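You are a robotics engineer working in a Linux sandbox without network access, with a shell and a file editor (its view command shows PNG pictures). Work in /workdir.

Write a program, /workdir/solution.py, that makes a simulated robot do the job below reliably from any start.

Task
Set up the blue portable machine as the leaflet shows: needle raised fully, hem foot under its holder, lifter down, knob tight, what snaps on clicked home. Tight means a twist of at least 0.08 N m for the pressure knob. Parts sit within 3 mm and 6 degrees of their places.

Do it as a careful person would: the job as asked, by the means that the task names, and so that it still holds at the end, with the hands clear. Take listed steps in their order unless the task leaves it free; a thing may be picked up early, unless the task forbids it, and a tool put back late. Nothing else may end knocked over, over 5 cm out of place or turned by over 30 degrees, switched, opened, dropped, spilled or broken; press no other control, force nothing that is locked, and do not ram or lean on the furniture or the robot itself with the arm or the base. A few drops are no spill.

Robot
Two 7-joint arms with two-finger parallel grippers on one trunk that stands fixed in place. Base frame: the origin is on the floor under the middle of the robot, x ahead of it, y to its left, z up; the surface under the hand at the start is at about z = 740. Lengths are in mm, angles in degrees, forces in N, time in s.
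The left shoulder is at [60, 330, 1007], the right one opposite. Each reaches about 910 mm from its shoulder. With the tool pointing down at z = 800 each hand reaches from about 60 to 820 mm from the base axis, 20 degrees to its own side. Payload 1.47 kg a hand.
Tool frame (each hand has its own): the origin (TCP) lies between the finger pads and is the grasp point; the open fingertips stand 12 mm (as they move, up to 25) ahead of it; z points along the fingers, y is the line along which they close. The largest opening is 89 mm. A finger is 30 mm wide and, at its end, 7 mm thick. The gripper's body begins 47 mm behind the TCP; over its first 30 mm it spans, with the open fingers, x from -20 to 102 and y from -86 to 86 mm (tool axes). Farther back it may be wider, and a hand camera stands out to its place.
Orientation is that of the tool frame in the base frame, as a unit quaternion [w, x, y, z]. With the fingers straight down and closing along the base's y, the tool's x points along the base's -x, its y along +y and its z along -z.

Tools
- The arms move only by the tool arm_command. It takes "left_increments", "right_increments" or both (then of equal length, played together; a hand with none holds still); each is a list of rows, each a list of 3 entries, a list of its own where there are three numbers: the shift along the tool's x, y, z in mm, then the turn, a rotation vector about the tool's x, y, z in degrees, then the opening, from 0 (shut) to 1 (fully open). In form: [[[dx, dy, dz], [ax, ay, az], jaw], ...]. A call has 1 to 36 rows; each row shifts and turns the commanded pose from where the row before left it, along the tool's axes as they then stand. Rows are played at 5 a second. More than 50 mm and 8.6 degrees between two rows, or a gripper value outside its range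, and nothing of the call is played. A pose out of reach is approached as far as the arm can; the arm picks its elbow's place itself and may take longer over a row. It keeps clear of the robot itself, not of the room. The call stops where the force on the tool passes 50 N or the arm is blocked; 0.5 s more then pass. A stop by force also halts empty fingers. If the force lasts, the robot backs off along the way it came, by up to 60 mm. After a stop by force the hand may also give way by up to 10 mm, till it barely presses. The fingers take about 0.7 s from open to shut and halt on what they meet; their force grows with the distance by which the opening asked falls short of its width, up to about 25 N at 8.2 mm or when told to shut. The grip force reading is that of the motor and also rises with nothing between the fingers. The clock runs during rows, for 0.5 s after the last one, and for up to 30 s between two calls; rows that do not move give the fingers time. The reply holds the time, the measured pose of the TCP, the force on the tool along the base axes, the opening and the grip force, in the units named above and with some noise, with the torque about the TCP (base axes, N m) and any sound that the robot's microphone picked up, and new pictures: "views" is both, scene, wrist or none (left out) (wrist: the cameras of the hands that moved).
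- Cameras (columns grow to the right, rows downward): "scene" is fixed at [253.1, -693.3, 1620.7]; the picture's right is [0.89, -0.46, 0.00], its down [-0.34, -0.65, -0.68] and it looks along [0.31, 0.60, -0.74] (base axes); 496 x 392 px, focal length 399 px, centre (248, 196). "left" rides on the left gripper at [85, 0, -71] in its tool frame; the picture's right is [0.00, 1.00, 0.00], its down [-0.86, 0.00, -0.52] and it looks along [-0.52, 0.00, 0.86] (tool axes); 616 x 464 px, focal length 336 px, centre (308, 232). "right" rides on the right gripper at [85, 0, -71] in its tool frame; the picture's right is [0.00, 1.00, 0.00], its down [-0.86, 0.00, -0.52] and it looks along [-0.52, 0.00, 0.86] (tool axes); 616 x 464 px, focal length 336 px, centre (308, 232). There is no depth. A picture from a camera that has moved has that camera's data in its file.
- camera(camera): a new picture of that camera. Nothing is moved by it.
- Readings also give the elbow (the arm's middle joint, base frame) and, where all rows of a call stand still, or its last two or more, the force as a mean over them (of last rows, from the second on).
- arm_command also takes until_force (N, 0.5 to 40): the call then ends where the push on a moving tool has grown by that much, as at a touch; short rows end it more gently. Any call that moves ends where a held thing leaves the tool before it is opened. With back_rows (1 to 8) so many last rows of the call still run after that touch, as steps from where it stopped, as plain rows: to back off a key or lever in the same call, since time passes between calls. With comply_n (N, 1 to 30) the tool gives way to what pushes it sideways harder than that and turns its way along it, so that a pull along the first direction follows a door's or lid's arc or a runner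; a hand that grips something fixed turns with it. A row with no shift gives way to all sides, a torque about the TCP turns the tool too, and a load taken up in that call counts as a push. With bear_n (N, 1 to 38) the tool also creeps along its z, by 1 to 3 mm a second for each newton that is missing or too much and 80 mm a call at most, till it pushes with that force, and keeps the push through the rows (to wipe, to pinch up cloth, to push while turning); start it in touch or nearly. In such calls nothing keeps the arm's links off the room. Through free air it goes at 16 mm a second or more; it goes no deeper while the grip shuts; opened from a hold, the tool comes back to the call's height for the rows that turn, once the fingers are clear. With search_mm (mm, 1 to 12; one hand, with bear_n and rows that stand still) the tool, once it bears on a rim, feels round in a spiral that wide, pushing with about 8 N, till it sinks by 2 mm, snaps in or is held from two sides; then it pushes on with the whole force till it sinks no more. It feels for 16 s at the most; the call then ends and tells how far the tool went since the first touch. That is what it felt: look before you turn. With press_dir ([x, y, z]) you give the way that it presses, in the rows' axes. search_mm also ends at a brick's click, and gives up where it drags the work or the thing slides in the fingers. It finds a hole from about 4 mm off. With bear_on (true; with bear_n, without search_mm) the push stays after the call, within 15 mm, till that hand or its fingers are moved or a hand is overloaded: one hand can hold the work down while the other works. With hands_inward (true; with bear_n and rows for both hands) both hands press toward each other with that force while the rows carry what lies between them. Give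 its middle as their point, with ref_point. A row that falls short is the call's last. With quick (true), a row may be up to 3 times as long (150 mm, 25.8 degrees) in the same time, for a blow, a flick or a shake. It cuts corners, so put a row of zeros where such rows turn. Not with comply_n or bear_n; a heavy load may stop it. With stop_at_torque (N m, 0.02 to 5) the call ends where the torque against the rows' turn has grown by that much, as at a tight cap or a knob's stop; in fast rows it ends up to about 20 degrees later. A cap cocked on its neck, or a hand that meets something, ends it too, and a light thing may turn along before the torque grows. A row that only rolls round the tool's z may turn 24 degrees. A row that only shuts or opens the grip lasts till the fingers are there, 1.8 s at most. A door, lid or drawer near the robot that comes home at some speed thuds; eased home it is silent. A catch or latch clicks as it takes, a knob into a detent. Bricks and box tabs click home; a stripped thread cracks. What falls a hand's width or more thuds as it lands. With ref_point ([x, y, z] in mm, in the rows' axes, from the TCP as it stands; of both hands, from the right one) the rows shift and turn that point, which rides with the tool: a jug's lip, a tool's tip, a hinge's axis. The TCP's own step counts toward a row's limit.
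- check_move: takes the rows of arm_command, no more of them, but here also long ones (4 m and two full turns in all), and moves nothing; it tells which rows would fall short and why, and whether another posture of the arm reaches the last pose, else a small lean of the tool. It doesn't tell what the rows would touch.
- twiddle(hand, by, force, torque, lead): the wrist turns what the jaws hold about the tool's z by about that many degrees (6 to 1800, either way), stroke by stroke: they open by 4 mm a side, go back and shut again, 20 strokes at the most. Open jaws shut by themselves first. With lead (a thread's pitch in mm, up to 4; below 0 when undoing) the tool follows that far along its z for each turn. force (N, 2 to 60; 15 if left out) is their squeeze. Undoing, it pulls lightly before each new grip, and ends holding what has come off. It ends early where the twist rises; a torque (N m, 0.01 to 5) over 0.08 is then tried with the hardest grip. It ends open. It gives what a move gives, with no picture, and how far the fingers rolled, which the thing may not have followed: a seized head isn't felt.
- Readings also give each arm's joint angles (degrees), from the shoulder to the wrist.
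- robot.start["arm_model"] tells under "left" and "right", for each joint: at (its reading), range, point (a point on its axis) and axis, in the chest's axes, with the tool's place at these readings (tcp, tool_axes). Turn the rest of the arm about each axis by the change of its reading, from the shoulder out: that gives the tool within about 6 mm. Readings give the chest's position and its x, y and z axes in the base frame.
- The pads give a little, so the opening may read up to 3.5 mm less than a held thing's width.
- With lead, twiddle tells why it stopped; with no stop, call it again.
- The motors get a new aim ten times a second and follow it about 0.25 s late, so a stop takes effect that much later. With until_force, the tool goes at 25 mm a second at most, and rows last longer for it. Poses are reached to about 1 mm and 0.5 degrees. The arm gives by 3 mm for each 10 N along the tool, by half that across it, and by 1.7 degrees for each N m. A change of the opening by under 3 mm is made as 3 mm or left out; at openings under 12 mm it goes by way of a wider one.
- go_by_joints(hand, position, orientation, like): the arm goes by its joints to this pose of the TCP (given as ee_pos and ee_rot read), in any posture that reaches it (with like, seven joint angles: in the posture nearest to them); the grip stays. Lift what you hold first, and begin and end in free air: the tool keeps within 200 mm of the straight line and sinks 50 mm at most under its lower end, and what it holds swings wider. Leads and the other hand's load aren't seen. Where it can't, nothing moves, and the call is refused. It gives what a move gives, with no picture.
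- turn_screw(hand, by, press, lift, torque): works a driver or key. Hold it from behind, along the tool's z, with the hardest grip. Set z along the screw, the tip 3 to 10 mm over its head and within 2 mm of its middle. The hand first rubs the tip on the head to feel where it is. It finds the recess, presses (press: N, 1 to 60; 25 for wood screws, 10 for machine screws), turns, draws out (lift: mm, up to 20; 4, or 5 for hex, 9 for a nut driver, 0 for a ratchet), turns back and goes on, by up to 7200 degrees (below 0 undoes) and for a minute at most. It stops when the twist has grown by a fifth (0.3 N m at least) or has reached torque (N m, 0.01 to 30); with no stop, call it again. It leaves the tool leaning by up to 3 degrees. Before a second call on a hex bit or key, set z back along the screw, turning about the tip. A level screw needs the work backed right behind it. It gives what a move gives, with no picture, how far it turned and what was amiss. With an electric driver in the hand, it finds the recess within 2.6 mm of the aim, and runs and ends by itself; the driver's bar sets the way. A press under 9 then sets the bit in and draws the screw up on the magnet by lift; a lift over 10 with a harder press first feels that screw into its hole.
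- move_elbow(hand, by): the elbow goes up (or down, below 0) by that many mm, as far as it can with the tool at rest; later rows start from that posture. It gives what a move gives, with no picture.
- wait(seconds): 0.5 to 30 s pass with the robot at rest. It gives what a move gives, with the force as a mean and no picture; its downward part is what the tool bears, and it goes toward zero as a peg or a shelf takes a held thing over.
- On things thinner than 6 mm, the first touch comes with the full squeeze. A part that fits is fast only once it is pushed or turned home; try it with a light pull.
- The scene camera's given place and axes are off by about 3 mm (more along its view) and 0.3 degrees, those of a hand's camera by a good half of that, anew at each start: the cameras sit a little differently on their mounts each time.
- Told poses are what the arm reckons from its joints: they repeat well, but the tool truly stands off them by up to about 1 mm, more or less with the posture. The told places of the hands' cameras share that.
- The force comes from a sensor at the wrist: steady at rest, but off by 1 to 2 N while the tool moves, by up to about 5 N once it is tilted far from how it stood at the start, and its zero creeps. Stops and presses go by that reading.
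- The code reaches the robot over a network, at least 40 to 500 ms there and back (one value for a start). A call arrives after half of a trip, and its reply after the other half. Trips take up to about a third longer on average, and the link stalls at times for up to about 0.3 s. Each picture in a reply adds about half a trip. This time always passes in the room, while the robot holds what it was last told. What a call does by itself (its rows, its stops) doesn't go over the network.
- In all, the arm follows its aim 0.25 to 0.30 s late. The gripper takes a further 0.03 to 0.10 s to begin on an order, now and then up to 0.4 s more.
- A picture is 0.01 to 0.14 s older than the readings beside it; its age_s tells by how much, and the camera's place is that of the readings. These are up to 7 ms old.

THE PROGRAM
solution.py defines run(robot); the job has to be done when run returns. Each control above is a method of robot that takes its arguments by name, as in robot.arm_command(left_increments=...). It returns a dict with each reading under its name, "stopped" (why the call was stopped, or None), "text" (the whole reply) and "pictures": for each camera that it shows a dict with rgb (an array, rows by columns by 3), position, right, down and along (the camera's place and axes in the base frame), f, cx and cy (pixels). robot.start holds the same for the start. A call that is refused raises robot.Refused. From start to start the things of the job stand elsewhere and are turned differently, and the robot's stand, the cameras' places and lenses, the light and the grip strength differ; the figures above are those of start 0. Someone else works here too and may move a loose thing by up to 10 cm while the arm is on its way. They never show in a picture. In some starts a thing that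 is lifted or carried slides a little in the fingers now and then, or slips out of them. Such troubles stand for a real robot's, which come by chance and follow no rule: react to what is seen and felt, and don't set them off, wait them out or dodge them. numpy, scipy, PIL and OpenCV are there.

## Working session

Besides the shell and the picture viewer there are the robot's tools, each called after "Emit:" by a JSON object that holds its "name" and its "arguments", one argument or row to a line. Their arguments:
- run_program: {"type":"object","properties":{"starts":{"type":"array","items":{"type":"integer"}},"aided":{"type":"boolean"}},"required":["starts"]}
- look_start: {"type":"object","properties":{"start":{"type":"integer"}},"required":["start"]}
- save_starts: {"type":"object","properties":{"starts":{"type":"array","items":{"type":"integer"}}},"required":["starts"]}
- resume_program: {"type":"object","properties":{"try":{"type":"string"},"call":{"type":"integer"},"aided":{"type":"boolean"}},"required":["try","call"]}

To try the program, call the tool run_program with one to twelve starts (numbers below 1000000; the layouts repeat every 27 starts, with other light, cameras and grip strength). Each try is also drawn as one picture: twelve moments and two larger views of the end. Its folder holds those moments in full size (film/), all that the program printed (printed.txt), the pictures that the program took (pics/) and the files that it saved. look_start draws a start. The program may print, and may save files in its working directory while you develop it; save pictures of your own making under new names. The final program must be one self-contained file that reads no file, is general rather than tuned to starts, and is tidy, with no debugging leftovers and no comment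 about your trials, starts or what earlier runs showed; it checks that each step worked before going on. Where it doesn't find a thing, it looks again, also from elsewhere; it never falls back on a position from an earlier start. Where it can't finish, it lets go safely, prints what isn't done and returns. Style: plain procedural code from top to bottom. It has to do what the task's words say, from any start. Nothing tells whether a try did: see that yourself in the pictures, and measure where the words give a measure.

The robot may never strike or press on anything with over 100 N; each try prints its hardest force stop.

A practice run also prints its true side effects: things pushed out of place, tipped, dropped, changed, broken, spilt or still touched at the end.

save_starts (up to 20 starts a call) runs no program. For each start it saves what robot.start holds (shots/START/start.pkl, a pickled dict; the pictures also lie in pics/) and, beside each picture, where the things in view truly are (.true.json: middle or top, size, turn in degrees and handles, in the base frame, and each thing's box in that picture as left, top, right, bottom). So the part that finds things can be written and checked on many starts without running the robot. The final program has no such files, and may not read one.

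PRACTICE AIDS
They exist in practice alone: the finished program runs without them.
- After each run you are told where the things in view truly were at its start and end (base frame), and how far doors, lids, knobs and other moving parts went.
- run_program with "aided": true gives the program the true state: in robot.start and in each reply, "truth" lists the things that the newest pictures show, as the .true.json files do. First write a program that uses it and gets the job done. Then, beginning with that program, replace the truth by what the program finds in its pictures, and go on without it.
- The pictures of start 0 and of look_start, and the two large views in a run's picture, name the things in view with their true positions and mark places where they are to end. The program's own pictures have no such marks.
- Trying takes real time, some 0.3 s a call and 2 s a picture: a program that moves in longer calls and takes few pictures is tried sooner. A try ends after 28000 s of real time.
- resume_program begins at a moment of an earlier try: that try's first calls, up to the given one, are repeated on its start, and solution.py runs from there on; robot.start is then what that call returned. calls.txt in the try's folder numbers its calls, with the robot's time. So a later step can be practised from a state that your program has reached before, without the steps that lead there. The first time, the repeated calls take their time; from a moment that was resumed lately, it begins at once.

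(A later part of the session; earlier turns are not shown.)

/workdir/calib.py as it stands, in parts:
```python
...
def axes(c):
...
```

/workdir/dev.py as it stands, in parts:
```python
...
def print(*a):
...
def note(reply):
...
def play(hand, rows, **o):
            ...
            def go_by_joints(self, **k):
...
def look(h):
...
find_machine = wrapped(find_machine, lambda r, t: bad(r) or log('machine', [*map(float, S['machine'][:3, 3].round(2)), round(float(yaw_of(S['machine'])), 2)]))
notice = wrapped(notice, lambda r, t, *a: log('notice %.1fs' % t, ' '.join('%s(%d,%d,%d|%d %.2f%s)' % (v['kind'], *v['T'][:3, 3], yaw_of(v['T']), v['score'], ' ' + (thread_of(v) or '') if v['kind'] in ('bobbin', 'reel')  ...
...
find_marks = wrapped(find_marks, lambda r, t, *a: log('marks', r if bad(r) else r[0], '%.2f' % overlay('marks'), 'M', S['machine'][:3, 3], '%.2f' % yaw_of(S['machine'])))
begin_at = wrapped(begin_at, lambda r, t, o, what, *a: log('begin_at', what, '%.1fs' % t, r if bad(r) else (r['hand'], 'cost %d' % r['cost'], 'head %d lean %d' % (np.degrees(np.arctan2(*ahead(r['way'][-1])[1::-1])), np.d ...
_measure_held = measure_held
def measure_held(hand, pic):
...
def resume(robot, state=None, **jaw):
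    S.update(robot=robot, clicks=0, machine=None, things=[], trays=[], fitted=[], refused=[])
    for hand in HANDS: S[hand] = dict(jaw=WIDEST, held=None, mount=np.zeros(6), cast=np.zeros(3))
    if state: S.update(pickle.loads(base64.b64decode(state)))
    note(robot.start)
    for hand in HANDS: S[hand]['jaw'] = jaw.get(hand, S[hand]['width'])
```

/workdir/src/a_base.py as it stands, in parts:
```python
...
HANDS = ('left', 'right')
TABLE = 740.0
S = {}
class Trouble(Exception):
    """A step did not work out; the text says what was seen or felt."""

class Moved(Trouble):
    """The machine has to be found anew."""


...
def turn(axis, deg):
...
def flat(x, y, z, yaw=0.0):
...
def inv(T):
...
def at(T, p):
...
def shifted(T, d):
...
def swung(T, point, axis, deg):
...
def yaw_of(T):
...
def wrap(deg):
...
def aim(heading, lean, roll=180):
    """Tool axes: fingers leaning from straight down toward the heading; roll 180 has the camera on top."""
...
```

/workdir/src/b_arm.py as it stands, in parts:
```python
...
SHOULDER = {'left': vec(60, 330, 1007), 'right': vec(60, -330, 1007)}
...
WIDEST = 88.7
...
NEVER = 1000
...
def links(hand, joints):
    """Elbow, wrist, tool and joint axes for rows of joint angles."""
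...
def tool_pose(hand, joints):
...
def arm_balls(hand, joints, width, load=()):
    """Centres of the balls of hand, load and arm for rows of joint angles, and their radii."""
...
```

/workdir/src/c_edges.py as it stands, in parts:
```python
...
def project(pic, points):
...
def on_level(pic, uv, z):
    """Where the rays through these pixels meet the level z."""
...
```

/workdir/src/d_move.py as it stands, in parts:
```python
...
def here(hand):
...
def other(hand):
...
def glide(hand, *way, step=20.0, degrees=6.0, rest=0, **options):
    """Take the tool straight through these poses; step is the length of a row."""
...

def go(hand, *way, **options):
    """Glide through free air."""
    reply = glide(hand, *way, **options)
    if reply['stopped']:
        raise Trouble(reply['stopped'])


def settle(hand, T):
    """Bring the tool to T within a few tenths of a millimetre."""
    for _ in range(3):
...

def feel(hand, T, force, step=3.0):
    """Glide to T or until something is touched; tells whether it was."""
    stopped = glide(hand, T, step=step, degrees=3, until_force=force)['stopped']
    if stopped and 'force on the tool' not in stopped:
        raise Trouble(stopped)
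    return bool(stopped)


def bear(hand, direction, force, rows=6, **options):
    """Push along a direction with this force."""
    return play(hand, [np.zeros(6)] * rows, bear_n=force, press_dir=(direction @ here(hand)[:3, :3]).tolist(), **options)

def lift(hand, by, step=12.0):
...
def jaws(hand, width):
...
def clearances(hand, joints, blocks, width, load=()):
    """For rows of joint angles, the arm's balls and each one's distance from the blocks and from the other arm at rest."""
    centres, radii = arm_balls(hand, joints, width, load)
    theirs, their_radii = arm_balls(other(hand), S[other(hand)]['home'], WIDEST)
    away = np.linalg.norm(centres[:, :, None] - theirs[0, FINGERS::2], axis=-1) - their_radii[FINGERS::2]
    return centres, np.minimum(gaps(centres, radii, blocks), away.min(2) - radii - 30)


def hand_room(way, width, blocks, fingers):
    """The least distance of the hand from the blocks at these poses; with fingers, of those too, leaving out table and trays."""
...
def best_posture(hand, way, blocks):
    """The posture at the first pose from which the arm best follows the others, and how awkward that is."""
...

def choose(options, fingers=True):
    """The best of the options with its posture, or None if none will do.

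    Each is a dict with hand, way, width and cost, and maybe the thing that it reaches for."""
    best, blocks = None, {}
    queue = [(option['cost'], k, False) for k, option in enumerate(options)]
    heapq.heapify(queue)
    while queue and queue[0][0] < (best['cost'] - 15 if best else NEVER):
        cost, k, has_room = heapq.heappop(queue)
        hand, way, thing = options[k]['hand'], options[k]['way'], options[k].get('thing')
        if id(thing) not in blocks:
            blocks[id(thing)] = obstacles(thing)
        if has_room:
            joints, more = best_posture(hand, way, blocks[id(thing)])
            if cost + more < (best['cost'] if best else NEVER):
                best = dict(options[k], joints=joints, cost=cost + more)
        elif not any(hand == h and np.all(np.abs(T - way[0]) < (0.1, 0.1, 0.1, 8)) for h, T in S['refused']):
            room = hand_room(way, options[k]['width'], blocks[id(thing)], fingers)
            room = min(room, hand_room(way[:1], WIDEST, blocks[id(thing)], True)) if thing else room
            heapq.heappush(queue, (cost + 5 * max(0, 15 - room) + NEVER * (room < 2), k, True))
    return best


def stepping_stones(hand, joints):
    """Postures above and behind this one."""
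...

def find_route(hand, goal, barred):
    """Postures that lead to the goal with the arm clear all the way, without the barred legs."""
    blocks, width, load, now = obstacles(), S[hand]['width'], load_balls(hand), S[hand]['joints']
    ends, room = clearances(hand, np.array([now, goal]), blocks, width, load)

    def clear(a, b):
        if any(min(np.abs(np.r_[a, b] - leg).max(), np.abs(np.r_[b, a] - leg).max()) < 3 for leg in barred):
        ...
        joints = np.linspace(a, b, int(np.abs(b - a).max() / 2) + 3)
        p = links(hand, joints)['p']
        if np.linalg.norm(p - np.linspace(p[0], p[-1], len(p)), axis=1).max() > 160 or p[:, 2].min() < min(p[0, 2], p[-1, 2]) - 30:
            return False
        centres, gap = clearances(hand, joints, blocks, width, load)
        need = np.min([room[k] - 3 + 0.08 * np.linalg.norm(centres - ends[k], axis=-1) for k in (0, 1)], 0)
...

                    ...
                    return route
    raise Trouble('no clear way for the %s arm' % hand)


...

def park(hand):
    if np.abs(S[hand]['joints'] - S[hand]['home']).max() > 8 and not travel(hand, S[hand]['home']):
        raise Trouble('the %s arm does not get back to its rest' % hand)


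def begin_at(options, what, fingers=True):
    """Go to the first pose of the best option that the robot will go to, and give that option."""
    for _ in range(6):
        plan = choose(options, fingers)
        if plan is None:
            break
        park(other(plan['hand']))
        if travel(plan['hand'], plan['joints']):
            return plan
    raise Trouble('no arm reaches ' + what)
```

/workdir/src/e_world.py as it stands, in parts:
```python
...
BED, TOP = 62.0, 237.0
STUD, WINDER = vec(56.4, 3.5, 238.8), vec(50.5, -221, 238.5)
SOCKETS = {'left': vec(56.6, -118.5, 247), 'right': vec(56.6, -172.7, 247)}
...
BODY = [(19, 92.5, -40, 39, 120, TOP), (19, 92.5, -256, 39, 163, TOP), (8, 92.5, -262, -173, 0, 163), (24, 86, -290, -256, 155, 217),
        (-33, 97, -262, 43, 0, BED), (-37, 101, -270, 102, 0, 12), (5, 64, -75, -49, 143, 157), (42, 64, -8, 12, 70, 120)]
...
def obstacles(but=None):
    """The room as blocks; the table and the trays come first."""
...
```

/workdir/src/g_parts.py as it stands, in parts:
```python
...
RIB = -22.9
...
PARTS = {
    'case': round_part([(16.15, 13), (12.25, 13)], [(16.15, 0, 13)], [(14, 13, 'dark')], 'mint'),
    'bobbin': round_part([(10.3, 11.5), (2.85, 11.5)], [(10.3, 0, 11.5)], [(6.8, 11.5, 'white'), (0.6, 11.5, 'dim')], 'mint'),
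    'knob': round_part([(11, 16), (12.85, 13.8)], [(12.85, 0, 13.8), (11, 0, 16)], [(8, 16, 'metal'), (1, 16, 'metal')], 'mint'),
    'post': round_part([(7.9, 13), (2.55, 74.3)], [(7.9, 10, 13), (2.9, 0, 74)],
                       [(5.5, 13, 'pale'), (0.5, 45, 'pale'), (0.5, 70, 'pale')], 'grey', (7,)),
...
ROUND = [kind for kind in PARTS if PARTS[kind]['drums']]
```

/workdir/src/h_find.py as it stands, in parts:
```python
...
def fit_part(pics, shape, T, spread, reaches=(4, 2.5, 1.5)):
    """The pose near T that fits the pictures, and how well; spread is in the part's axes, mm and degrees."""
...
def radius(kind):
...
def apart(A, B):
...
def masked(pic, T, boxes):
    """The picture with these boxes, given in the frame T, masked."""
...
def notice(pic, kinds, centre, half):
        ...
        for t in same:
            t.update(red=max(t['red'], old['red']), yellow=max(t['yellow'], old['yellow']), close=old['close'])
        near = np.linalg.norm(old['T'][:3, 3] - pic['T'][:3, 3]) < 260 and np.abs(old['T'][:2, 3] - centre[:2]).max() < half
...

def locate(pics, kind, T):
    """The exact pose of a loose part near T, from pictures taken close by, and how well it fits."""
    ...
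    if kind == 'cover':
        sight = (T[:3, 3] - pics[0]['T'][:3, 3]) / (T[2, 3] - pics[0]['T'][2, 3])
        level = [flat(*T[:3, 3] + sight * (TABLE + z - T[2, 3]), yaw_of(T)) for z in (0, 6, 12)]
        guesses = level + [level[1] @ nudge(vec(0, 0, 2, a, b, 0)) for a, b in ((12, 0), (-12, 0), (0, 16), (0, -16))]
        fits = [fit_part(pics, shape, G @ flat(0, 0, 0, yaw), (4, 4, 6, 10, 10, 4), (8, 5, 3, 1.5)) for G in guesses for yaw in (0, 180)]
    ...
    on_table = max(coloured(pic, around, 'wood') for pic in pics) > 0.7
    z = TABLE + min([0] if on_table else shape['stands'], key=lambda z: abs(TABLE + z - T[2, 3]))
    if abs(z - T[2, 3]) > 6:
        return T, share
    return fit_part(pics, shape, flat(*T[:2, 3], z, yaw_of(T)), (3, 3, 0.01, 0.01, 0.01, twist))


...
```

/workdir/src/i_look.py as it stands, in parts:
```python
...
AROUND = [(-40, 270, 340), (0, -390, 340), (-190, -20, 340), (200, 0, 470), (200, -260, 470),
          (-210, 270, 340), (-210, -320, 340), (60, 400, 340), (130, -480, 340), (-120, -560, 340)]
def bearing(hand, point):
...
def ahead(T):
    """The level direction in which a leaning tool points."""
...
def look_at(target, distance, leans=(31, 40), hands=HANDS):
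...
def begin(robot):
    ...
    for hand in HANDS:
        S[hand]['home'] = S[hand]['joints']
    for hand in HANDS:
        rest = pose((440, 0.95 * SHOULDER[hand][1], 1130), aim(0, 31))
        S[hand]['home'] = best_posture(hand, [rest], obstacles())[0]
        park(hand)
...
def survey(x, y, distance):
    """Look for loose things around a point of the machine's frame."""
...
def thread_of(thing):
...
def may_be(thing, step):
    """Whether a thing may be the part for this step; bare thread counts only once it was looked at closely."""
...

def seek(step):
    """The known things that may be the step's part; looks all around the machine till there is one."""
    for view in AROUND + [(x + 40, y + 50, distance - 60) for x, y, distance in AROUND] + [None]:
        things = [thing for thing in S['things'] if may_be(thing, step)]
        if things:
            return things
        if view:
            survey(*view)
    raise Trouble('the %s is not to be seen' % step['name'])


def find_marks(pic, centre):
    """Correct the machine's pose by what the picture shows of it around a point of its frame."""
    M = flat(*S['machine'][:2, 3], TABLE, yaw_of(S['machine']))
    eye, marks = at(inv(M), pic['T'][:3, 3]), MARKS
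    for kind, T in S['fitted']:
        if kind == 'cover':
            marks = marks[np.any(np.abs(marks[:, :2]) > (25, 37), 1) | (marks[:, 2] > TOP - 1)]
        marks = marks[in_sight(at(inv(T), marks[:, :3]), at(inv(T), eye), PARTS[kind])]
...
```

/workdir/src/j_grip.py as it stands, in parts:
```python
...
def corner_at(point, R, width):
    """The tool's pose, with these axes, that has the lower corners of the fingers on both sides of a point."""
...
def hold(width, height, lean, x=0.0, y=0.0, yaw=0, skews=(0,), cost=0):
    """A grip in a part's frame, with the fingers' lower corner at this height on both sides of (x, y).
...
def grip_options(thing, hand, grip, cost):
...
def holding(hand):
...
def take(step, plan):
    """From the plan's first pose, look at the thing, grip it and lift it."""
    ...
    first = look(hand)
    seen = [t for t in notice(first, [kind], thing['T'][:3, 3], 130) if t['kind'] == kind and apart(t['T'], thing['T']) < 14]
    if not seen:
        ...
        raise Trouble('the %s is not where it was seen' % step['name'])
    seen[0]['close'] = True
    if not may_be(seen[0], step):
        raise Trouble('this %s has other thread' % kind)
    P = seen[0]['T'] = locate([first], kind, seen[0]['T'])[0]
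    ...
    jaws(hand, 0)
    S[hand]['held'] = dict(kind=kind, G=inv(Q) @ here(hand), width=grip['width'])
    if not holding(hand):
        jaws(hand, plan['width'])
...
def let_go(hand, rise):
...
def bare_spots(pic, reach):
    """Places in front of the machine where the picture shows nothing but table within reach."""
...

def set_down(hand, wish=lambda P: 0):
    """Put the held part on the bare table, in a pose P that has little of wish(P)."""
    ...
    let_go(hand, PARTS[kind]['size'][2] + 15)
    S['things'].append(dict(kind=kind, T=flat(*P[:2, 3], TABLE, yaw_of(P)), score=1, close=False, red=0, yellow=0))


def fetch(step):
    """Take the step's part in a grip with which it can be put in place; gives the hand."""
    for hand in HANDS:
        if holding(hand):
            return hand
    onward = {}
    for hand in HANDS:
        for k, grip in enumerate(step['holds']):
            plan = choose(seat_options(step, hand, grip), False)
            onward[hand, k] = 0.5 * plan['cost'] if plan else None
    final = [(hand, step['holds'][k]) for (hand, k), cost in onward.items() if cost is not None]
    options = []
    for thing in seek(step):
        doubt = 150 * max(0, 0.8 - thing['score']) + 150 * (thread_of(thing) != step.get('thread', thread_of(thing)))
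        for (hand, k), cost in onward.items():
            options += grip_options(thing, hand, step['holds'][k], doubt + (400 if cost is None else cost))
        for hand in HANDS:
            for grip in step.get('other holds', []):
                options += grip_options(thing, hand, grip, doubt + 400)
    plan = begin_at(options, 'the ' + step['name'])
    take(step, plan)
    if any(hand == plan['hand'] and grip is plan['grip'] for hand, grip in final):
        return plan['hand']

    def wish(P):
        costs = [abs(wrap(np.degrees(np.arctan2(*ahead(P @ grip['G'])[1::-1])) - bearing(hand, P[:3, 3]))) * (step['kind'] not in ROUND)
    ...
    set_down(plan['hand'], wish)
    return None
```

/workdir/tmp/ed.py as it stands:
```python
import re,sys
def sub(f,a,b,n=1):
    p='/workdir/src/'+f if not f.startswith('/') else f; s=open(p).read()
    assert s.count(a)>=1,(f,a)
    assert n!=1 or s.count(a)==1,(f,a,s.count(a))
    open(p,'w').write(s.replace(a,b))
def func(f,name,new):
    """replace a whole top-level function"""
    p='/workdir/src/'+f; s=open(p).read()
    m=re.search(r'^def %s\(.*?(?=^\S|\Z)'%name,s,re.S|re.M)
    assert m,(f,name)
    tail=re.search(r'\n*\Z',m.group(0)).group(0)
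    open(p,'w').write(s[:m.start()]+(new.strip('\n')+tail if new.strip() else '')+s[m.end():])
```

View /workdir/tmp/a.png

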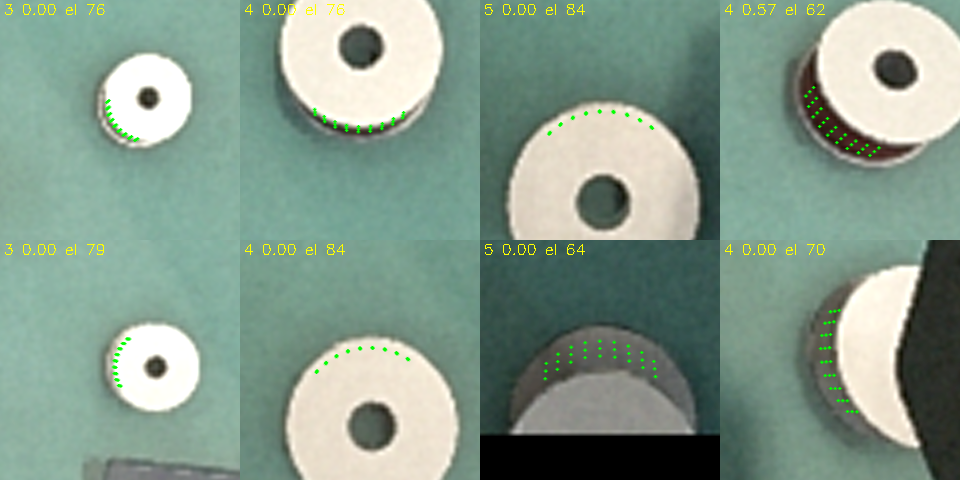

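```bash
cd /workdir && cp -r src tmp/src_before_023 && cat > tmp/e1.py <<'EOF'
import sys; sys.path.insert(0,'/workdir/tmp')
from ed import *
sub('a_base.py','''class Moved(Trouble):
    """The machine has to be found anew."""
''','''class Moved(Trouble):
    """The machine may have been shifted and has to be found anew."""
''')
func('d_move.py','go','''
def go(hand, *way, **options):
    """Glide through free air."""
    stopped = glide(hand, *way, **options)['stopped']
    if not stopped and np.linalg.norm(here(hand)[:3, 3] - way[-1][:3, 3]) > 3:
        stopped = glide(hand, way[-1], step=8, rest=1)['stopped']
    if stopped:
        raise Moved(stopped) if 'held thing' not in stopped else Trouble(stopped)
''')
func('d_move.py','feel','''
def feel(hand, T, force, step=3.0):
    """Glide to T or until the push has grown by the force, and end without pushing; tells whether it has."""
    stopped = glide(hand, T, step=step, degrees=3, until_force=force)['stopped']
    if stopped and 'force on the tool' not in stopped:
        raise Trouble(stopped)
    short = here(hand)[:3, 3] - T[:3, 3]
    if not stopped and np.linalg.norm(short) > 2:
        glide(hand, shifted(here(hand), short), step=8)
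    return bool(stopped)
''')
func('d_move.py','bear','''
def feel_round(hand):
    """Bear on a rim and feel round for the way in, then ease off."""
    down = (-Z @ here(hand)[:3, :3]).tolist()
    play(hand, [np.zeros(6)] * 6, bear_n=10, press_dir=down, search_mm=4)
    play(hand, [np.zeros(6)] * 5, bear_n=1, press_dir=down)
''')
sub('d_move.py',"arm_balls(other(hand), S[other(hand)]['home'], WIDEST)","arm_balls(other(hand), S[other(hand)]['rest'], WIDEST)")
func('d_move.py','choose','''
def choose(options, fingers=True):
    """The best of the options with its posture, or None if none will do.

    Each is a dict with hand, way, width and cost, and maybe the thing that it reaches for and a last test."""
    best, blocks = None, {}
    queue = [(option['cost'], k, False) for k, option in enumerate(options)]
    heapq.heapify(queue)
    while queue and queue[0][0] < (best['cost'] - 15 if best else NEVER):
        cost, k, has_room = heapq.heappop(queue)
        option = options[k]
        hand, way, thing = option['hand'], option['way'], option.get('thing')
        if id(thing) not in blocks:
            blocks[id(thing)] = obstacles(thing)
        if has_room:
            joints, more = best_posture(hand, way, blocks[id(thing)])
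            if cost + more < (best['cost'] if best else NEVER) and option.get('test', lambda option: True)(option):
                best = dict(option, joints=joints, cost=cost + more)
        else:
            room = hand_room(way, option['width'], blocks[id(thing)], fingers)
            room = min(room, hand_room(way[:1], WIDEST, blocks[id(thing)], True)) if thing else room
            heapq.heappush(queue, (cost + 5 * max(0, 15 - room) + NEVER * (room < 2), k, True))
    return best
''')
sub('d_move.py','''        p = links(hand, joints)['p']
        if np.linalg.norm(p - np.linspace(p[0], p[-1], len(p)), axis=1).max() > 160 or p[:, 2].min() < min(p[0, 2], p[-1, 2]) - 30:
            return False
''','''        if bow(hand, a, b) > 300:
            return False
''')
sub('d_move.py','def find_route(','''def bow(hand, a, b):
    """How far a point ahead of the tool strays from a straight line when the joints go evenly from a to b."""
    arm = links(hand, np.linspace(a, b, 13))
    points = arm['p'] + 80 * arm['R'][:, :, 2]
    return np.linalg.norm(points - np.linspace(points[0], points[-1], 13), axis=1).max()


def find_route(''')
sub('d_move.py','''    raise Trouble('no clear way for the %s arm' % hand)
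''','''    return None
''')
sub('d_move.py','''without the barred legs."""''','''without the barred legs; None if there are none."""''')
func('d_move.py','travel','''
def take_leg(hand, goal):
    """Go evenly by the joints to a posture; tells whether the robot would.

    With a load the robot takes only ways that are nearly straight, so the leg is cut into short ones."""
    start = S[hand]['joints']
    stray, swing = (25, 45) if S[hand]['held'] else (120, 360)
    count = int(max(np.sqrt(bow(hand, start, goal) / stray), np.abs(goal - start).max() / swing)) + 1
    for joints in np.linspace(start, goal, count + 1)[1:]:
        T = tool_pose(hand, joints)
        x, y, z, w = Rotation.from_matrix(T[:3, :3]).as_quat()
        try:
            reply = note(S['robot'].go_by_joints(hand=hand, position=T[:3, 3].tolist(), orientation=[w, x, y, z], like=joints.tolist()))
        except S['robot'].Refused:
            return False
        if reply['stopped']:
            raise (Trouble if 'held thing' in reply['stopped'] else Moved)(reply['stopped'])
        if np.linalg.norm(links(hand, S[hand]['joints'])['elbow'] - links(hand, joints)['elbow']) > 60:
            return False
    return True


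def travel(hand, goal):
    """Go to a posture by a clear route; tells whether that worked."""
    barred, S[hand]['way'] = [], None
    for _ in range(4):
        route = find_route(hand, goal, barred)
        if route is None:
            break
        for joints in route:
            start = S[hand]['joints']
            if not take_leg(hand, joints):
                barred += [np.r_[start, joints], np.r_[S[hand]['joints'], joints]]
                break
        else:
            return True
    return False
''')
func('d_move.py','park','''
def park(hand):
    if np.abs(S[hand]['joints'] - S[hand]['rest']).max() > 15 and not travel(hand, S[hand]['rest']):
        raise Trouble('the %s arm does not get back to its rest' % hand)
''')
func('d_move.py','begin_at','''
def begin_at(options, what, fingers=True):
    """Go to the first pose of the best option that the robot will go to, and give that option."""
    for _ in range(4):
        plan = choose(options, fingers)
        if plan is None:
            break
        hand, first = plan['hand'], plan['way'][0]
        park(other(hand))
        near = np.all(np.abs(here(hand) - first) < (0.05, 0.05, 0.05, 8)) and np.abs(S[hand]['joints'] - plan['joints']).max() < 25
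        if near or travel(hand, plan['joints']):
            S[hand]['way'] = plan['way']
            return plan
        options = [o for o in options if o['hand'] != hand or np.any(np.abs(o['way'][0] - first) > (0.2, 0.2, 0.2, 30))]
    raise Trouble('no arm reaches ' + what)


def back_out(hand):
    """Leave the last place of work by the way on which the tool came."""
    way, S[hand]['way'] = S[hand]['way'], None
    if way and len(way) > 1 and np.linalg.norm(here(hand)[:3, 3] - way[0][:3, 3]) > 10:
        if not S[hand]['held'] and S[hand]['jaw'] == 0 and S[hand]['width'] > 2:
            jaws(hand, S[hand]['width'] + 10)
        if feel(hand, way[1], 10, step=5) and S[hand]['held']:
            jaws(hand, S[hand]['width'] + 7)
            S[hand]['held'] = None
            feel(hand, way[1], 10, step=5)
        feel(hand, way[0], 10, step=5)
''')
# looking
sub('i_look.py',"trays=[], fitted=[], refused=[])","trays=[], fitted=[])")
sub('i_look.py',"dict(jaw=WIDEST, held=None, mount","dict(jaw=WIDEST, held=None, way=None, mount")
sub('i_look.py',"""        S[hand]['home'] = S[hand]['joints']
""","""        S[hand]['rest'] = S[hand]['joints']
""")
sub('i_look.py',"S[hand]['home'] = best_posture","S[hand]['home'] = S[hand]['rest'] = best_posture")
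func('i_look.py','may_be','')
func('i_look.py','seek','''
def seek(step):
    """The known things that may be the step's part; looks around the machine, and at thread from the side, till there is one."""
    views = AROUND + [(x + 40, y + 50, distance - 60) for x, y, distance in AROUND]
    while True:
        things = [thing for thing in S['things'] if thing['kind'] == step['kind']]
        fitting = [thing for thing in things if thread_of(thing) == step.get('thread', thread_of(thing))]
        unsure = [thing for thing in things if not (thread_of(thing) or thing['checked'])]
        if fitting:
            return fitting
        if unsure:
            unsure[0]['checked'] = True
            notice(look_at(unsure[0]['T'][:3, 3], 200, (62, 0)), [], unsure[0]['T'][:3, 3], 130)
        elif views:
            survey(*views.pop(0))
        else:
            raise Trouble('the %s is not to be seen' % step['name'])
''')
sub('h_find.py',"close=False","checked=False"); sub('h_find.py',"close=old['close']","checked=old['checked']")
sub('h_find.py','''    z = TABLE + min([0] if on_table else shape['stands'], key=lambda z: abs(TABLE + z - T[2, 3]))
    if abs(z - T[2, 3]) > 6:
        return T, share
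    return fit_part(pics, shape, flat(*T[:2, 3], z, yaw_of(T)), (3, 3, 0.01, 0.01, 0.01, twist))
''','''    z = TABLE + min([0] if on_table else shape['stands'], key=lambda z: abs(TABLE + z - T[2, 3]))
    if abs(z - T[2, 3]) > 6 and len(pics) > 1:
        return T, share
    return fit_part(pics, shape, seen_at(pics[-1], shape, T, z), (3, 3, 0.01, 0.01, 0.01, twist))
''')
sub('h_find.py','def locate(','''def seen_at(pic, shape, T, z):
    """The level pose at height z that looks like T in the picture."""
    top = on_level(pic, project(pic, at(T, shape['level'] * Z)), z + shape['level'])
    return flat(*top[:2], z, yaw_of(T))


def locate(''')
sub('h_find.py','''        sight = (T[:3, 3] - pics[0]['T'][:3, 3]) / (T[2, 3] - pics[0]['T'][2, 3])
        level = [flat(*T[:3, 3] + sight * (TABLE + z - T[2, 3]), yaw_of(T)) for z in (0, 6, 12)]
''','''        level = [seen_at(pics[0], shape, T, TABLE + z) for z in (0, 6, 12)]
''')
# gripping
sub('j_grip.py','''    seen[0]['close'] = True
    if not may_be(seen[0], step):
''','''    if thread_of(seen[0]) != step.get('thread', thread_of(seen[0])):
''')
sub('j_grip.py',"apart(t['T'], thing['T']) < 14]","apart(t['T'], thing['T']) < 12]")
func('j_grip.py','set_down','''
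def set_down(hand, regrips=()):
    """Put the held part on the bare table, so that it can be taken with one of the regrips (hand and grip) if any are given."""
    held = S[hand]['held']
    kind, options = held['kind'], []
    lean = np.degrees(np.arccos(-held['G'][2, 2]))

    def askew(arm, T):
        return abs(wrap(np.degrees(np.arctan2(*ahead(T)[1::-1])) - bearing(arm, T[:3, 3])))

    def test(option):
        thing = dict(kind=kind, T=option['P'])
        plan = choose([o for arm, grip in regrips for o in grip_options(thing, arm, grip, 0)])
        return not regrips or (plan is not None and plan['cost'] < 250)

    for y in (30, -150, 200):
        pic = look_at(at(S['machine'], (-170 - 3 * (lean - 31), y, 0)), 380, (lean,), (hand,))
        for spot in bare_spots(measure_held(hand, pic), radius(kind) + 22):
            for P in [flat(*spot, yaw) for yaw in range(0, 360, 20)]:
                T = P @ held['G']
                costs = [askew(arm, P @ grip['G']) * (kind not in ROUND) + 0.3 * abs(np.linalg.norm((spot - SHOULDER[arm])[:2]) - 520)
                         for arm, grip in regrips]
                if askew(hand, T) < 110 or lean < 20:
                    options.append(dict(hand=hand, way=[shifted(T, 40 * Z), T], width=held['width'] + 7, cost=1.5 * min(costs, default=0), P=P, test=test))
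        if choose(options):
            break
    plan = begin_at(options, 'a bare place on the table')
    measure_held(hand, look(hand))
    T = plan['P'] @ held['G']
    go(hand, shifted(T, 8 * Z))
    feel(hand, shifted(T, -3 * Z), 4)
    P = here(hand) @ inv(held['G'])
    let_go(hand, PARTS[kind]['size'][2] + 15)
    S['things'].append({**held['thing'], 'T': flat(*P[:2, 3], TABLE, yaw_of(P))})
''')
sub('j_grip.py',"width=grip['width'])\n    if not holding","width=grip['width'], grip=grip, thing=seen[0])\n    if not holding")
func('j_grip.py','fetch','''
def fetch(step):
    """Take the step's part in a grip with which it can be put in place, by way of the table if need be; gives the hand."""
    onward = {}
    for hand in HANDS:
        for k, grip in enumerate(step['holds']):
            plan = choose(seat_options(step, hand, grip), False)
            onward[hand, k] = 0.5 * plan['cost'] if plan else None
    final = [(hand, step['holds'][k]) for (hand, k), cost in onward.items() if cost is not None]
    for _ in range(4):
        for hand in filter(holding, HANDS):
            if any(hand == arm and S[hand]['held']['grip'] is grip for arm, grip in final):
                return hand
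            set_down(hand, final)
        options = []
        for thing in seek(step):
            doubt = 150 * max(0, 0.8 - thing['score'])
            for (hand, k), cost in onward.items():
                options += grip_options(thing, hand, step['holds'][k], doubt + (400 if cost is None else cost))
            for hand in HANDS:
                for grip in step['other_holds']:
                    options += grip_options(thing, hand, grip, doubt + 400)
        take(step, begin_at(options, 'the ' + step['name']))
    raise Trouble('the %s cannot be gripped as it has to be' % step['name'])
''')
EOF
python3 tmp/e1.py && cat > src/k_place.py <<'EOF'
# ---------------------------------------------------------------- putting parts in place

def seat_way(step, T):
    """The poses from which the tool looks at a seat, stands over it, and is at it."""
    above = shifted(T, step['rise'] * Z)
    return [shifted(above, step['up'] * Z - step['back'] * ahead(T)), above, T]


def seat_options(step, hand, grip):
    seat, options = S['machine'] @ step['seat'] @ flat(0, step['slide'], 0), []
    straight = bearing(hand, seat[:3, 3]) - yaw_of(seat)
    for yaw in straight + np.arange(-60, 61, 10) if step['free'] else [0]:
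        T = seat @ flat(0, 0, 0, yaw) @ grip['G']
        way = seat_way(step, T) + [swung(T, seat[:3, 3], Z, a) for a in step['swings']]
        options.append(dict(hand=hand, way=way, width=grip['width'] + 7, yaw=yaw, cost=0.4 * abs(yaw - straight) * step['free']))
    return options


def line_up(hand, step):
    """Bring the held part near its seat and measure both in one picture; gives the part's pose when it is there."""
    plan = begin_at(seat_options(step, hand, S[hand]['held']), 'the place of the ' + step['name'], False)
    find_marks(measure_held(hand, look(hand)), step['seat'][:3, 3])
    step.update(plan=plan, held=S[hand]['held'], clicks=S['clicks'])
    return S['machine'] @ step['seat'] @ flat(0, step['slide'], 0, plan['yaw'])


def height_over(hand, P):
    """How high the held part is over the pose P."""
    return (here(hand) @ inv(S[hand]['held']['G']))[2, 3] - P[2, 3]


def push_home(hand, T, direction, force):
    """Push along a direction with this force, going no farther beyond T than the arm gives under it."""
    feel(hand, shifted(here(hand), ((T[:3, 3] - here(hand)[:3, 3]) @ direction + 3 + 0.5 * force) * direction), force, step=1.5)


def put_on(hand, step):
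    """Lower the held part to its seat, feeling for the way in if it lands on a rim; push it home and leave it there."""
    P, held = line_up(hand, step), S[hand]['held']
    go(hand, shifted(P @ held['G'], step['rise'] * Z), rest=1)
    measure_held(hand, look(hand))
    T = P @ held['G']
    go(hand, shifted(T, (step['entry'] + 3) * Z), step=8, rest=1)
    settle(hand, shifted(T, (step['entry'] + 3) * Z))
    for tries_left in (2, 1, 0):
        feel(hand, shifted(here(hand), (-step['past'] - height_over(hand, P)) * Z), 6)
        if height_over(hand, P) < step['stuck']:
            break
        if not tries_left:
            raise Trouble('the %s does not go in' % step['name'])
        feel_round(hand)
    if step['push']:
        push_home(hand, T, -Z, step['push'])
    let_go(hand, step['rise'] - height_over(hand, P))
    go(hand, seat_way(step, T)[0])


def inspect(step):
    """Look at a part that was left at its seat; gives the hand that did, and the part's pose in the seat's frame."""
    hand, kind = step['plan']['hand'], step['kind']
    options = [o for o in seat_options(step, hand, step['held']) if abs(o['yaw'] - step['plan']['yaw']) < 6]
    begin_at(options, 'the place of the ' + step['name'], False)
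    seat = S['machine'] @ step['seat']
    pic = masked(look(hand), S['machine'], BODY[:int(seat[2, 3] < TABLE + 100)])
    spread = (2, 2, 2, 1, 1, 0.01 if kind in ROUND else 3)
    guesses = {(0, 0), (0, step['stuck'] / 2), (0, step['stuck']), (step['slide'] / 2, 0), (step['slide'], 0)}
    Q, share = max([fit_part([pic], PARTS[kind], seat @ flat(0, y, z), spread, (6, 4, 2.5, 1.5)) for y, z in guesses], key=lambda fit: fit[1])
    if share < 0.4:
        step['held'] = None
        raise Trouble('the %s does not show in its place' % step['name'])
    return hand, inv(seat) @ Q


def note_fitted(step, D):
    """Accept a part whose pose in its seat's frame is D, if that is near enough."""
    if np.linalg.norm(D[:2, 3]) > 2.5 or abs(D[2, 3]) > 3.5 or (step['kind'] not in ROUND and abs(yaw_of(D)) > 5):
        raise Trouble('the %s is not quite in its place' % step['name'])
    S['fitted'].append((step['kind'], step['seat'] @ flat(D[0, 3], D[1, 3], 0)))


def press_on(hand, step, force):
    """Press with the fingertips on the part at its seat."""
    gap, height = step['press']
    way = seat_way(step, corner_at(at(S['machine'] @ step['seat'], (0, 0, height - 1)), here(hand)[:3, :3], gap))
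    S[hand]['jaw'], S[hand]['way'] = gap, way
    go(hand, way[0], way[1], step=12)
    feel(hand, way[2], 5, step=5)
    push_home(hand, way[2], -Z, force)
    go(hand, way[1], step=8)
    S[hand]['jaw'] = step['held']['width'] + 7
    go(hand, seat_way(step, S['machine'] @ step['seat'] @ flat(0, 0, 0, step['plan']['yaw']) @ step['held']['G'])[0])


def see_home(step):
    """Check a part at its seat, and press on it if it stands high or has not clicked as it should."""
    hand, D = inspect(step)
    for force in (28, 36):
        silent = step['snaps'] and S['clicks'] == step['clicks']
        if step['press'] and (silent or D[2, 3] > 3) and np.linalg.norm(D[:2, 3]) < 4:
            press_on(hand, step, force if step['snaps'] else 10)
            hand, D = inspect(step)
    if step['snaps'] and S['clicks'] == step['clicks']:
        raise Trouble('the %s does not click' % step['name'])
    note_fitted(step, D)


def wrench(hand):
    """Force and torque on the tool, in its own axes."""
    return np.array([S[hand]['force'], S[hand]['torque']]) @ here(hand)[:3, :3]


def twist_on(hand, centre, idle):
    """The twist about the upright through centre that resists a clockwise turn; idle is the wrench of the open hand."""
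    force, torque = (wrench(hand) - idle) @ here(hand)[:3, :3].T
    return (torque + np.cross(here(hand)[:3, 3] - centre, force) / 1000)[2]


def tighten(step):
    """Turn the knob on its stud, stroke by stroke, till two strokes in a row find it tight."""
    hand, D = inspect(step)
    half, width, grip = step['swings'][0], step['held']['width'], step['held']['grip']
    P = S['machine'] @ step['seat'] @ flat(0, 0, 0, step['plan']['yaw'])
    middle, centre, high = P @ grip['G'], P[:3, 3], np.clip(D[2, 3], 2, 8)
    way, angle, tight = seat_way(step, middle), 0, 0

    def arc_to(end):
        return [shifted(swung(middle, centre, Z, a), high * Z) for a in np.linspace(angle, end, int(abs(end - angle) / 8) + 2)[1:]]

    S[hand]['jaw'] = width + 8
    go(hand, way[1], step=12)
    if feel(hand, shifted(middle, high * Z), 6):
        raise Trouble('the fingers met something on their way to the knob')
    for _ in range(45):
        go(hand, *arc_to(half), degrees=8.5, rest=2)
        angle, idle = half, wrench(hand)
        if abs(jaws(hand, 0) - width) > 4:
            raise Trouble('the knob is not between the fingers')
        held_back = glide(hand, *arc_to(-half), degrees=8.5, stop_at_torque=0.13)['stopped']
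        for _ in range(5 if held_back else 0):
            glide(hand, swung(here(hand), centre, Z, -2), rest=3)
            if twist_on(hand, centre, idle) > 0.15:
                break
        tight = tight + 1 if held_back and twist_on(hand, centre, idle) > 0.12 else 0
        angle = wrap(yaw_of(here(hand) @ inv(middle)))
        high = max(2, high - (half - angle) / 450)
        jaws(hand, width + 8)
        if tight == 2:
            break
    lift(hand, step['rise'] - high, step=8)
    go(hand, way[1], way[0])
    if tight < 2:
        raise Trouble('the knob does not get tight')
    note_fitted(step, inspect(step)[1])


def push_along(step):
    """Push the extension along its rail with the side of the shut fingers till it clicks."""
    _, D = inspect(step)
    if S['clicks'] == step['clicks'] or D[1, 3] > 2.5:
        M, options = S['machine'], []
        left, thing = M[:3, 1], dict(kind='extension', T=M @ step['seat'] @ D)
        for hand in HANDS:
            for lean in (0, 15, 30):
                for tilt in (20, 30, 40):
                    T = shifted(corner_at(at(M @ step['seat'], (10, 28.5, 16)), M[:3, :3] @ turn(X, -tilt) @ aim(0, lean), 0), 8 * left)
                    clear = shifted(T, (max(0, D[1, 3]) + 12) * left)
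                    options.append(dict(hand=hand, way=[shifted(clear, 70 * Z), clear, T], width=0, cost=lean + abs(tilt - 30), thing=thing))
        S['things'].append(dict(step['held']['thing'], T=thing['T']))
        try:
            plan = begin_at([dict(option, thing=S['things'][-1]) for option in options], 'the side of the extension', False)
            hand, (above, clear, T) = plan['hand'], plan['way']
            jaws(hand, 0)
            go(hand, clear, step=12)
            feel(hand, T, 5)
            push_home(hand, T, -left, 30)
            go(hand, clear, above, step=12)
            jaws(hand, WIDEST)
        finally:
            S['things'].pop()
        _, D = inspect(step)
    if S['clicks'] == step['clicks']:
        raise Moved('the extension does not click')
    note_fitted(step, D)


def slip_under(hand, step):
    """Slide the foot, toe to the front, along the needle plate till it is under its holder."""
    P = line_up(hand, step)
    T, forward = P @ S[hand]['held']['G'], S['machine'][:3, 0]
    way = S[hand]['way'] = [seat_way(step, T)[0], shifted(T, 4 * Z - 30 * forward), T]
    go(hand, shifted(T, 6 * Z - 32 * forward), rest=1)
    find_marks(measure_held(hand, look(hand)), step['seat'][:3, 3])
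    T = S['machine'] @ step['seat'] @ S[hand]['held']['G']
    go(hand, shifted(T, 2.5 * Z - 30 * forward))
    if feel(hand, shifted(T, 2.5 * Z), 5):
        raise Trouble('the foot meets something on its way under the holder')
    settle(hand, shifted(T, 2.5 * Z))
    feel(hand, shifted(T, -2 * Z), 4, step=1.5)
    lift(hand, 0.5)
    jaws(hand, S[hand]['held']['width'] + 4)
    S[hand]['held'] = None
    go(hand, shifted(T, 3 * Z), shifted(T, 4 * Z - 15 * forward), shifted(T, 12 * Z - 30 * forward), step=5)
    go(hand, way[0])


EOF
cat > src/m_job.py <<'EOF'
# ---------------------------------------------------------------- the job

TRIES = 6


def part_step(name, kind, seat, holds, entry, **more):
    """One part of the leaflet.

    seat: its place in the machine's frame; entry: how high over that it first meets the machine;
    stuck: from what height on it has not found its way in; past: how far beyond the seat the fingers may aim;
    rise, up, back: where the tool waits over the seat and looks from; push: the force that it gets while still held;
    press: the opening and the height at which fingertips can press on it."""
    step = dict(name=name, kind=kind, seat=flat(*seat), holds=holds, other_holds=[], entry=entry, stuck=3.5, past=2.5,
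                rise=entry + 12, up=8, back=48, slide=0, free=seat[2] > TOP, swings=(), snaps=False, push=0, press=None,
                place=put_on, finish=see_home, held=None)
    return {**step, **more}


def part_steps():
    """The parts in the leaflet's order."""
    def holds(width, height, *leans):
        return [hold(width, height, lean, cost=25 * k) for k, lean in enumerate(leans)]

    def on_post(side, z):
        return (*SOCKETS[side][:2], z)

    cover_holds = [hold(width, 3.8, lean, 0, RIB, yaw, (0, -15, 15, -30, 30), cost=abs(lean - 25))
                   for width, yaw in ((5.2, 0), (5.2, 180), (25.2, 90), (25.2, -90)) for lean in (10, 25, 38, 52)]
    extension_holds = {yaw: [hold(57, 26, lean, x, 0, yaw, (0, -10, 10), cost=abs(x) + abs(lean - 25))
                             for lean in (0, 25, 40, 55) for x in (0, -20, 20)] for yaw in (0, 180)}
    foot_holds = [hold(11, 1.3, lean, 5, 0, yaw) for yaw in (0, 180) for lean in (25, 45)]
    return [
        part_step('bobbin case', 'case', (0, 0, 38.5), holds(32.5, 7.5, 52), 6, rise=32, press=(24, 13)),
        part_step('wound bobbin', 'bobbin', (0, 0, 42.2), holds(20.8, 6.5, 52), 9.5, rise=28, stuck=7, past=-3.8, thread='red'),
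        part_step('hook cover', 'cover', (0, 0, 58.5), [hold(5.2, 3.8, 52, 1, RIB)], 4, other_holds=cover_holds,
                  back=62, stuck=2.8, snaps=True, press=(0, 3)),
        part_step('bed extension', 'extension', (33, 71.5, 12), extension_holds[0], 7, other_holds=extension_holds[180],
                  rise=25, slide=17, back=70, up=35, finish=push_along),
        part_step('empty bobbin', 'bobbin', WINDER, holds(20.8, 1.2, 40, 52, 64), 17.5,
                  stuck=6, snaps=True, push=25, press=(8, 11.5), thread=None),
        part_step('pressure knob', 'knob', STUD, holds(26, 3, 27, 38), 15, stuck=10, swings=(45, -45), finish=tighten),
        *[part_step(side + ' spool post', 'post', on_post(side, 238.5), holds(6, 14, 42, 54), 8.5,
                    stuck=5.5, snaps=True, push=24, press=(8, 13)) for side in HANDS],
        *[part_step(side + ' felt', 'felt', on_post(side, 251.5), holds(29.5, -1.5, 40, 52), 62, press=(10, 5)) for side in HANDS],
        *[part_step(colour + ' reel', 'reel', on_post(side, 256.5), holds(30, 14, 40, 52), 57, press=(10, 42), thread=colour)
          for side, colour in zip(HANDS, ('red', 'yellow'))],
        *[part_step(side + ' spool cap', 'cap', on_post(side, 298.5), holds(14, 4.5, 40, 52), 15,
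                    stuck=11, snaps=True, push=18, press=(16, 4)) for side in HANDS],
        part_step('hem foot', 'foot', (47.5, 0.5, BED), [hold(11, 1.3, lean, 3, cost=5 * abs(lean - 68)) for lean in (68, 70)], 0,
                  other_holds=foot_holds, rise=2, back=60, up=22, place=slip_under),
    ]


def fit(step):
    """Bring a part to its seat, unless it was last seen there, and make it fast."""
    if not step['held'] or any(map(holding, HANDS)):
        step['place'](fetch(step), step)
    step['finish'](step)


def persist(action, *what):
    """Do something, trying again after trouble."""
    moved = False
    for tries_left in range(TRIES - 1, -1, -1):
        try:
            if moved:
                find_machine()
                moved = False
            return action(*what)
        except Trouble as trouble:
            for hand in HANDS:
                holding(hand)
                back_out(hand)
            if not tries_left:
                raise
            print('Trying again:', trouble)
            moved = moved or isinstance(trouble, Moved)


def run(robot):
    steps = part_steps()
    try:
        begin(robot)
        notice(find_machine(), PARTS, S['machine'][:3, 3], 450)
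        for view in AROUND[2::-1]:
            survey(*view)
        for step in steps[:-1]:
            persist(fit, step)
        persist(raise_needle)
        persist(fit, steps[-1])
        persist(lower_lifter)
    except Trouble as trouble:
        print('Not done:', trouble)
    for hand in HANDS:
        park(hand)
EOF
grep -n "home'\]" src/*.py; grep -n "bear(\|may_be\|'close'\|close=" src/*.py dev.py
```

```text
src/d_move.py:205:    rng, home = np.random.default_rng(len(barred)), S[hand]['home']
src/i_look.py:51:        S[hand]['home'] = S[hand]['rest'] = best_posture(hand, [rest], obstacles())[0]
```

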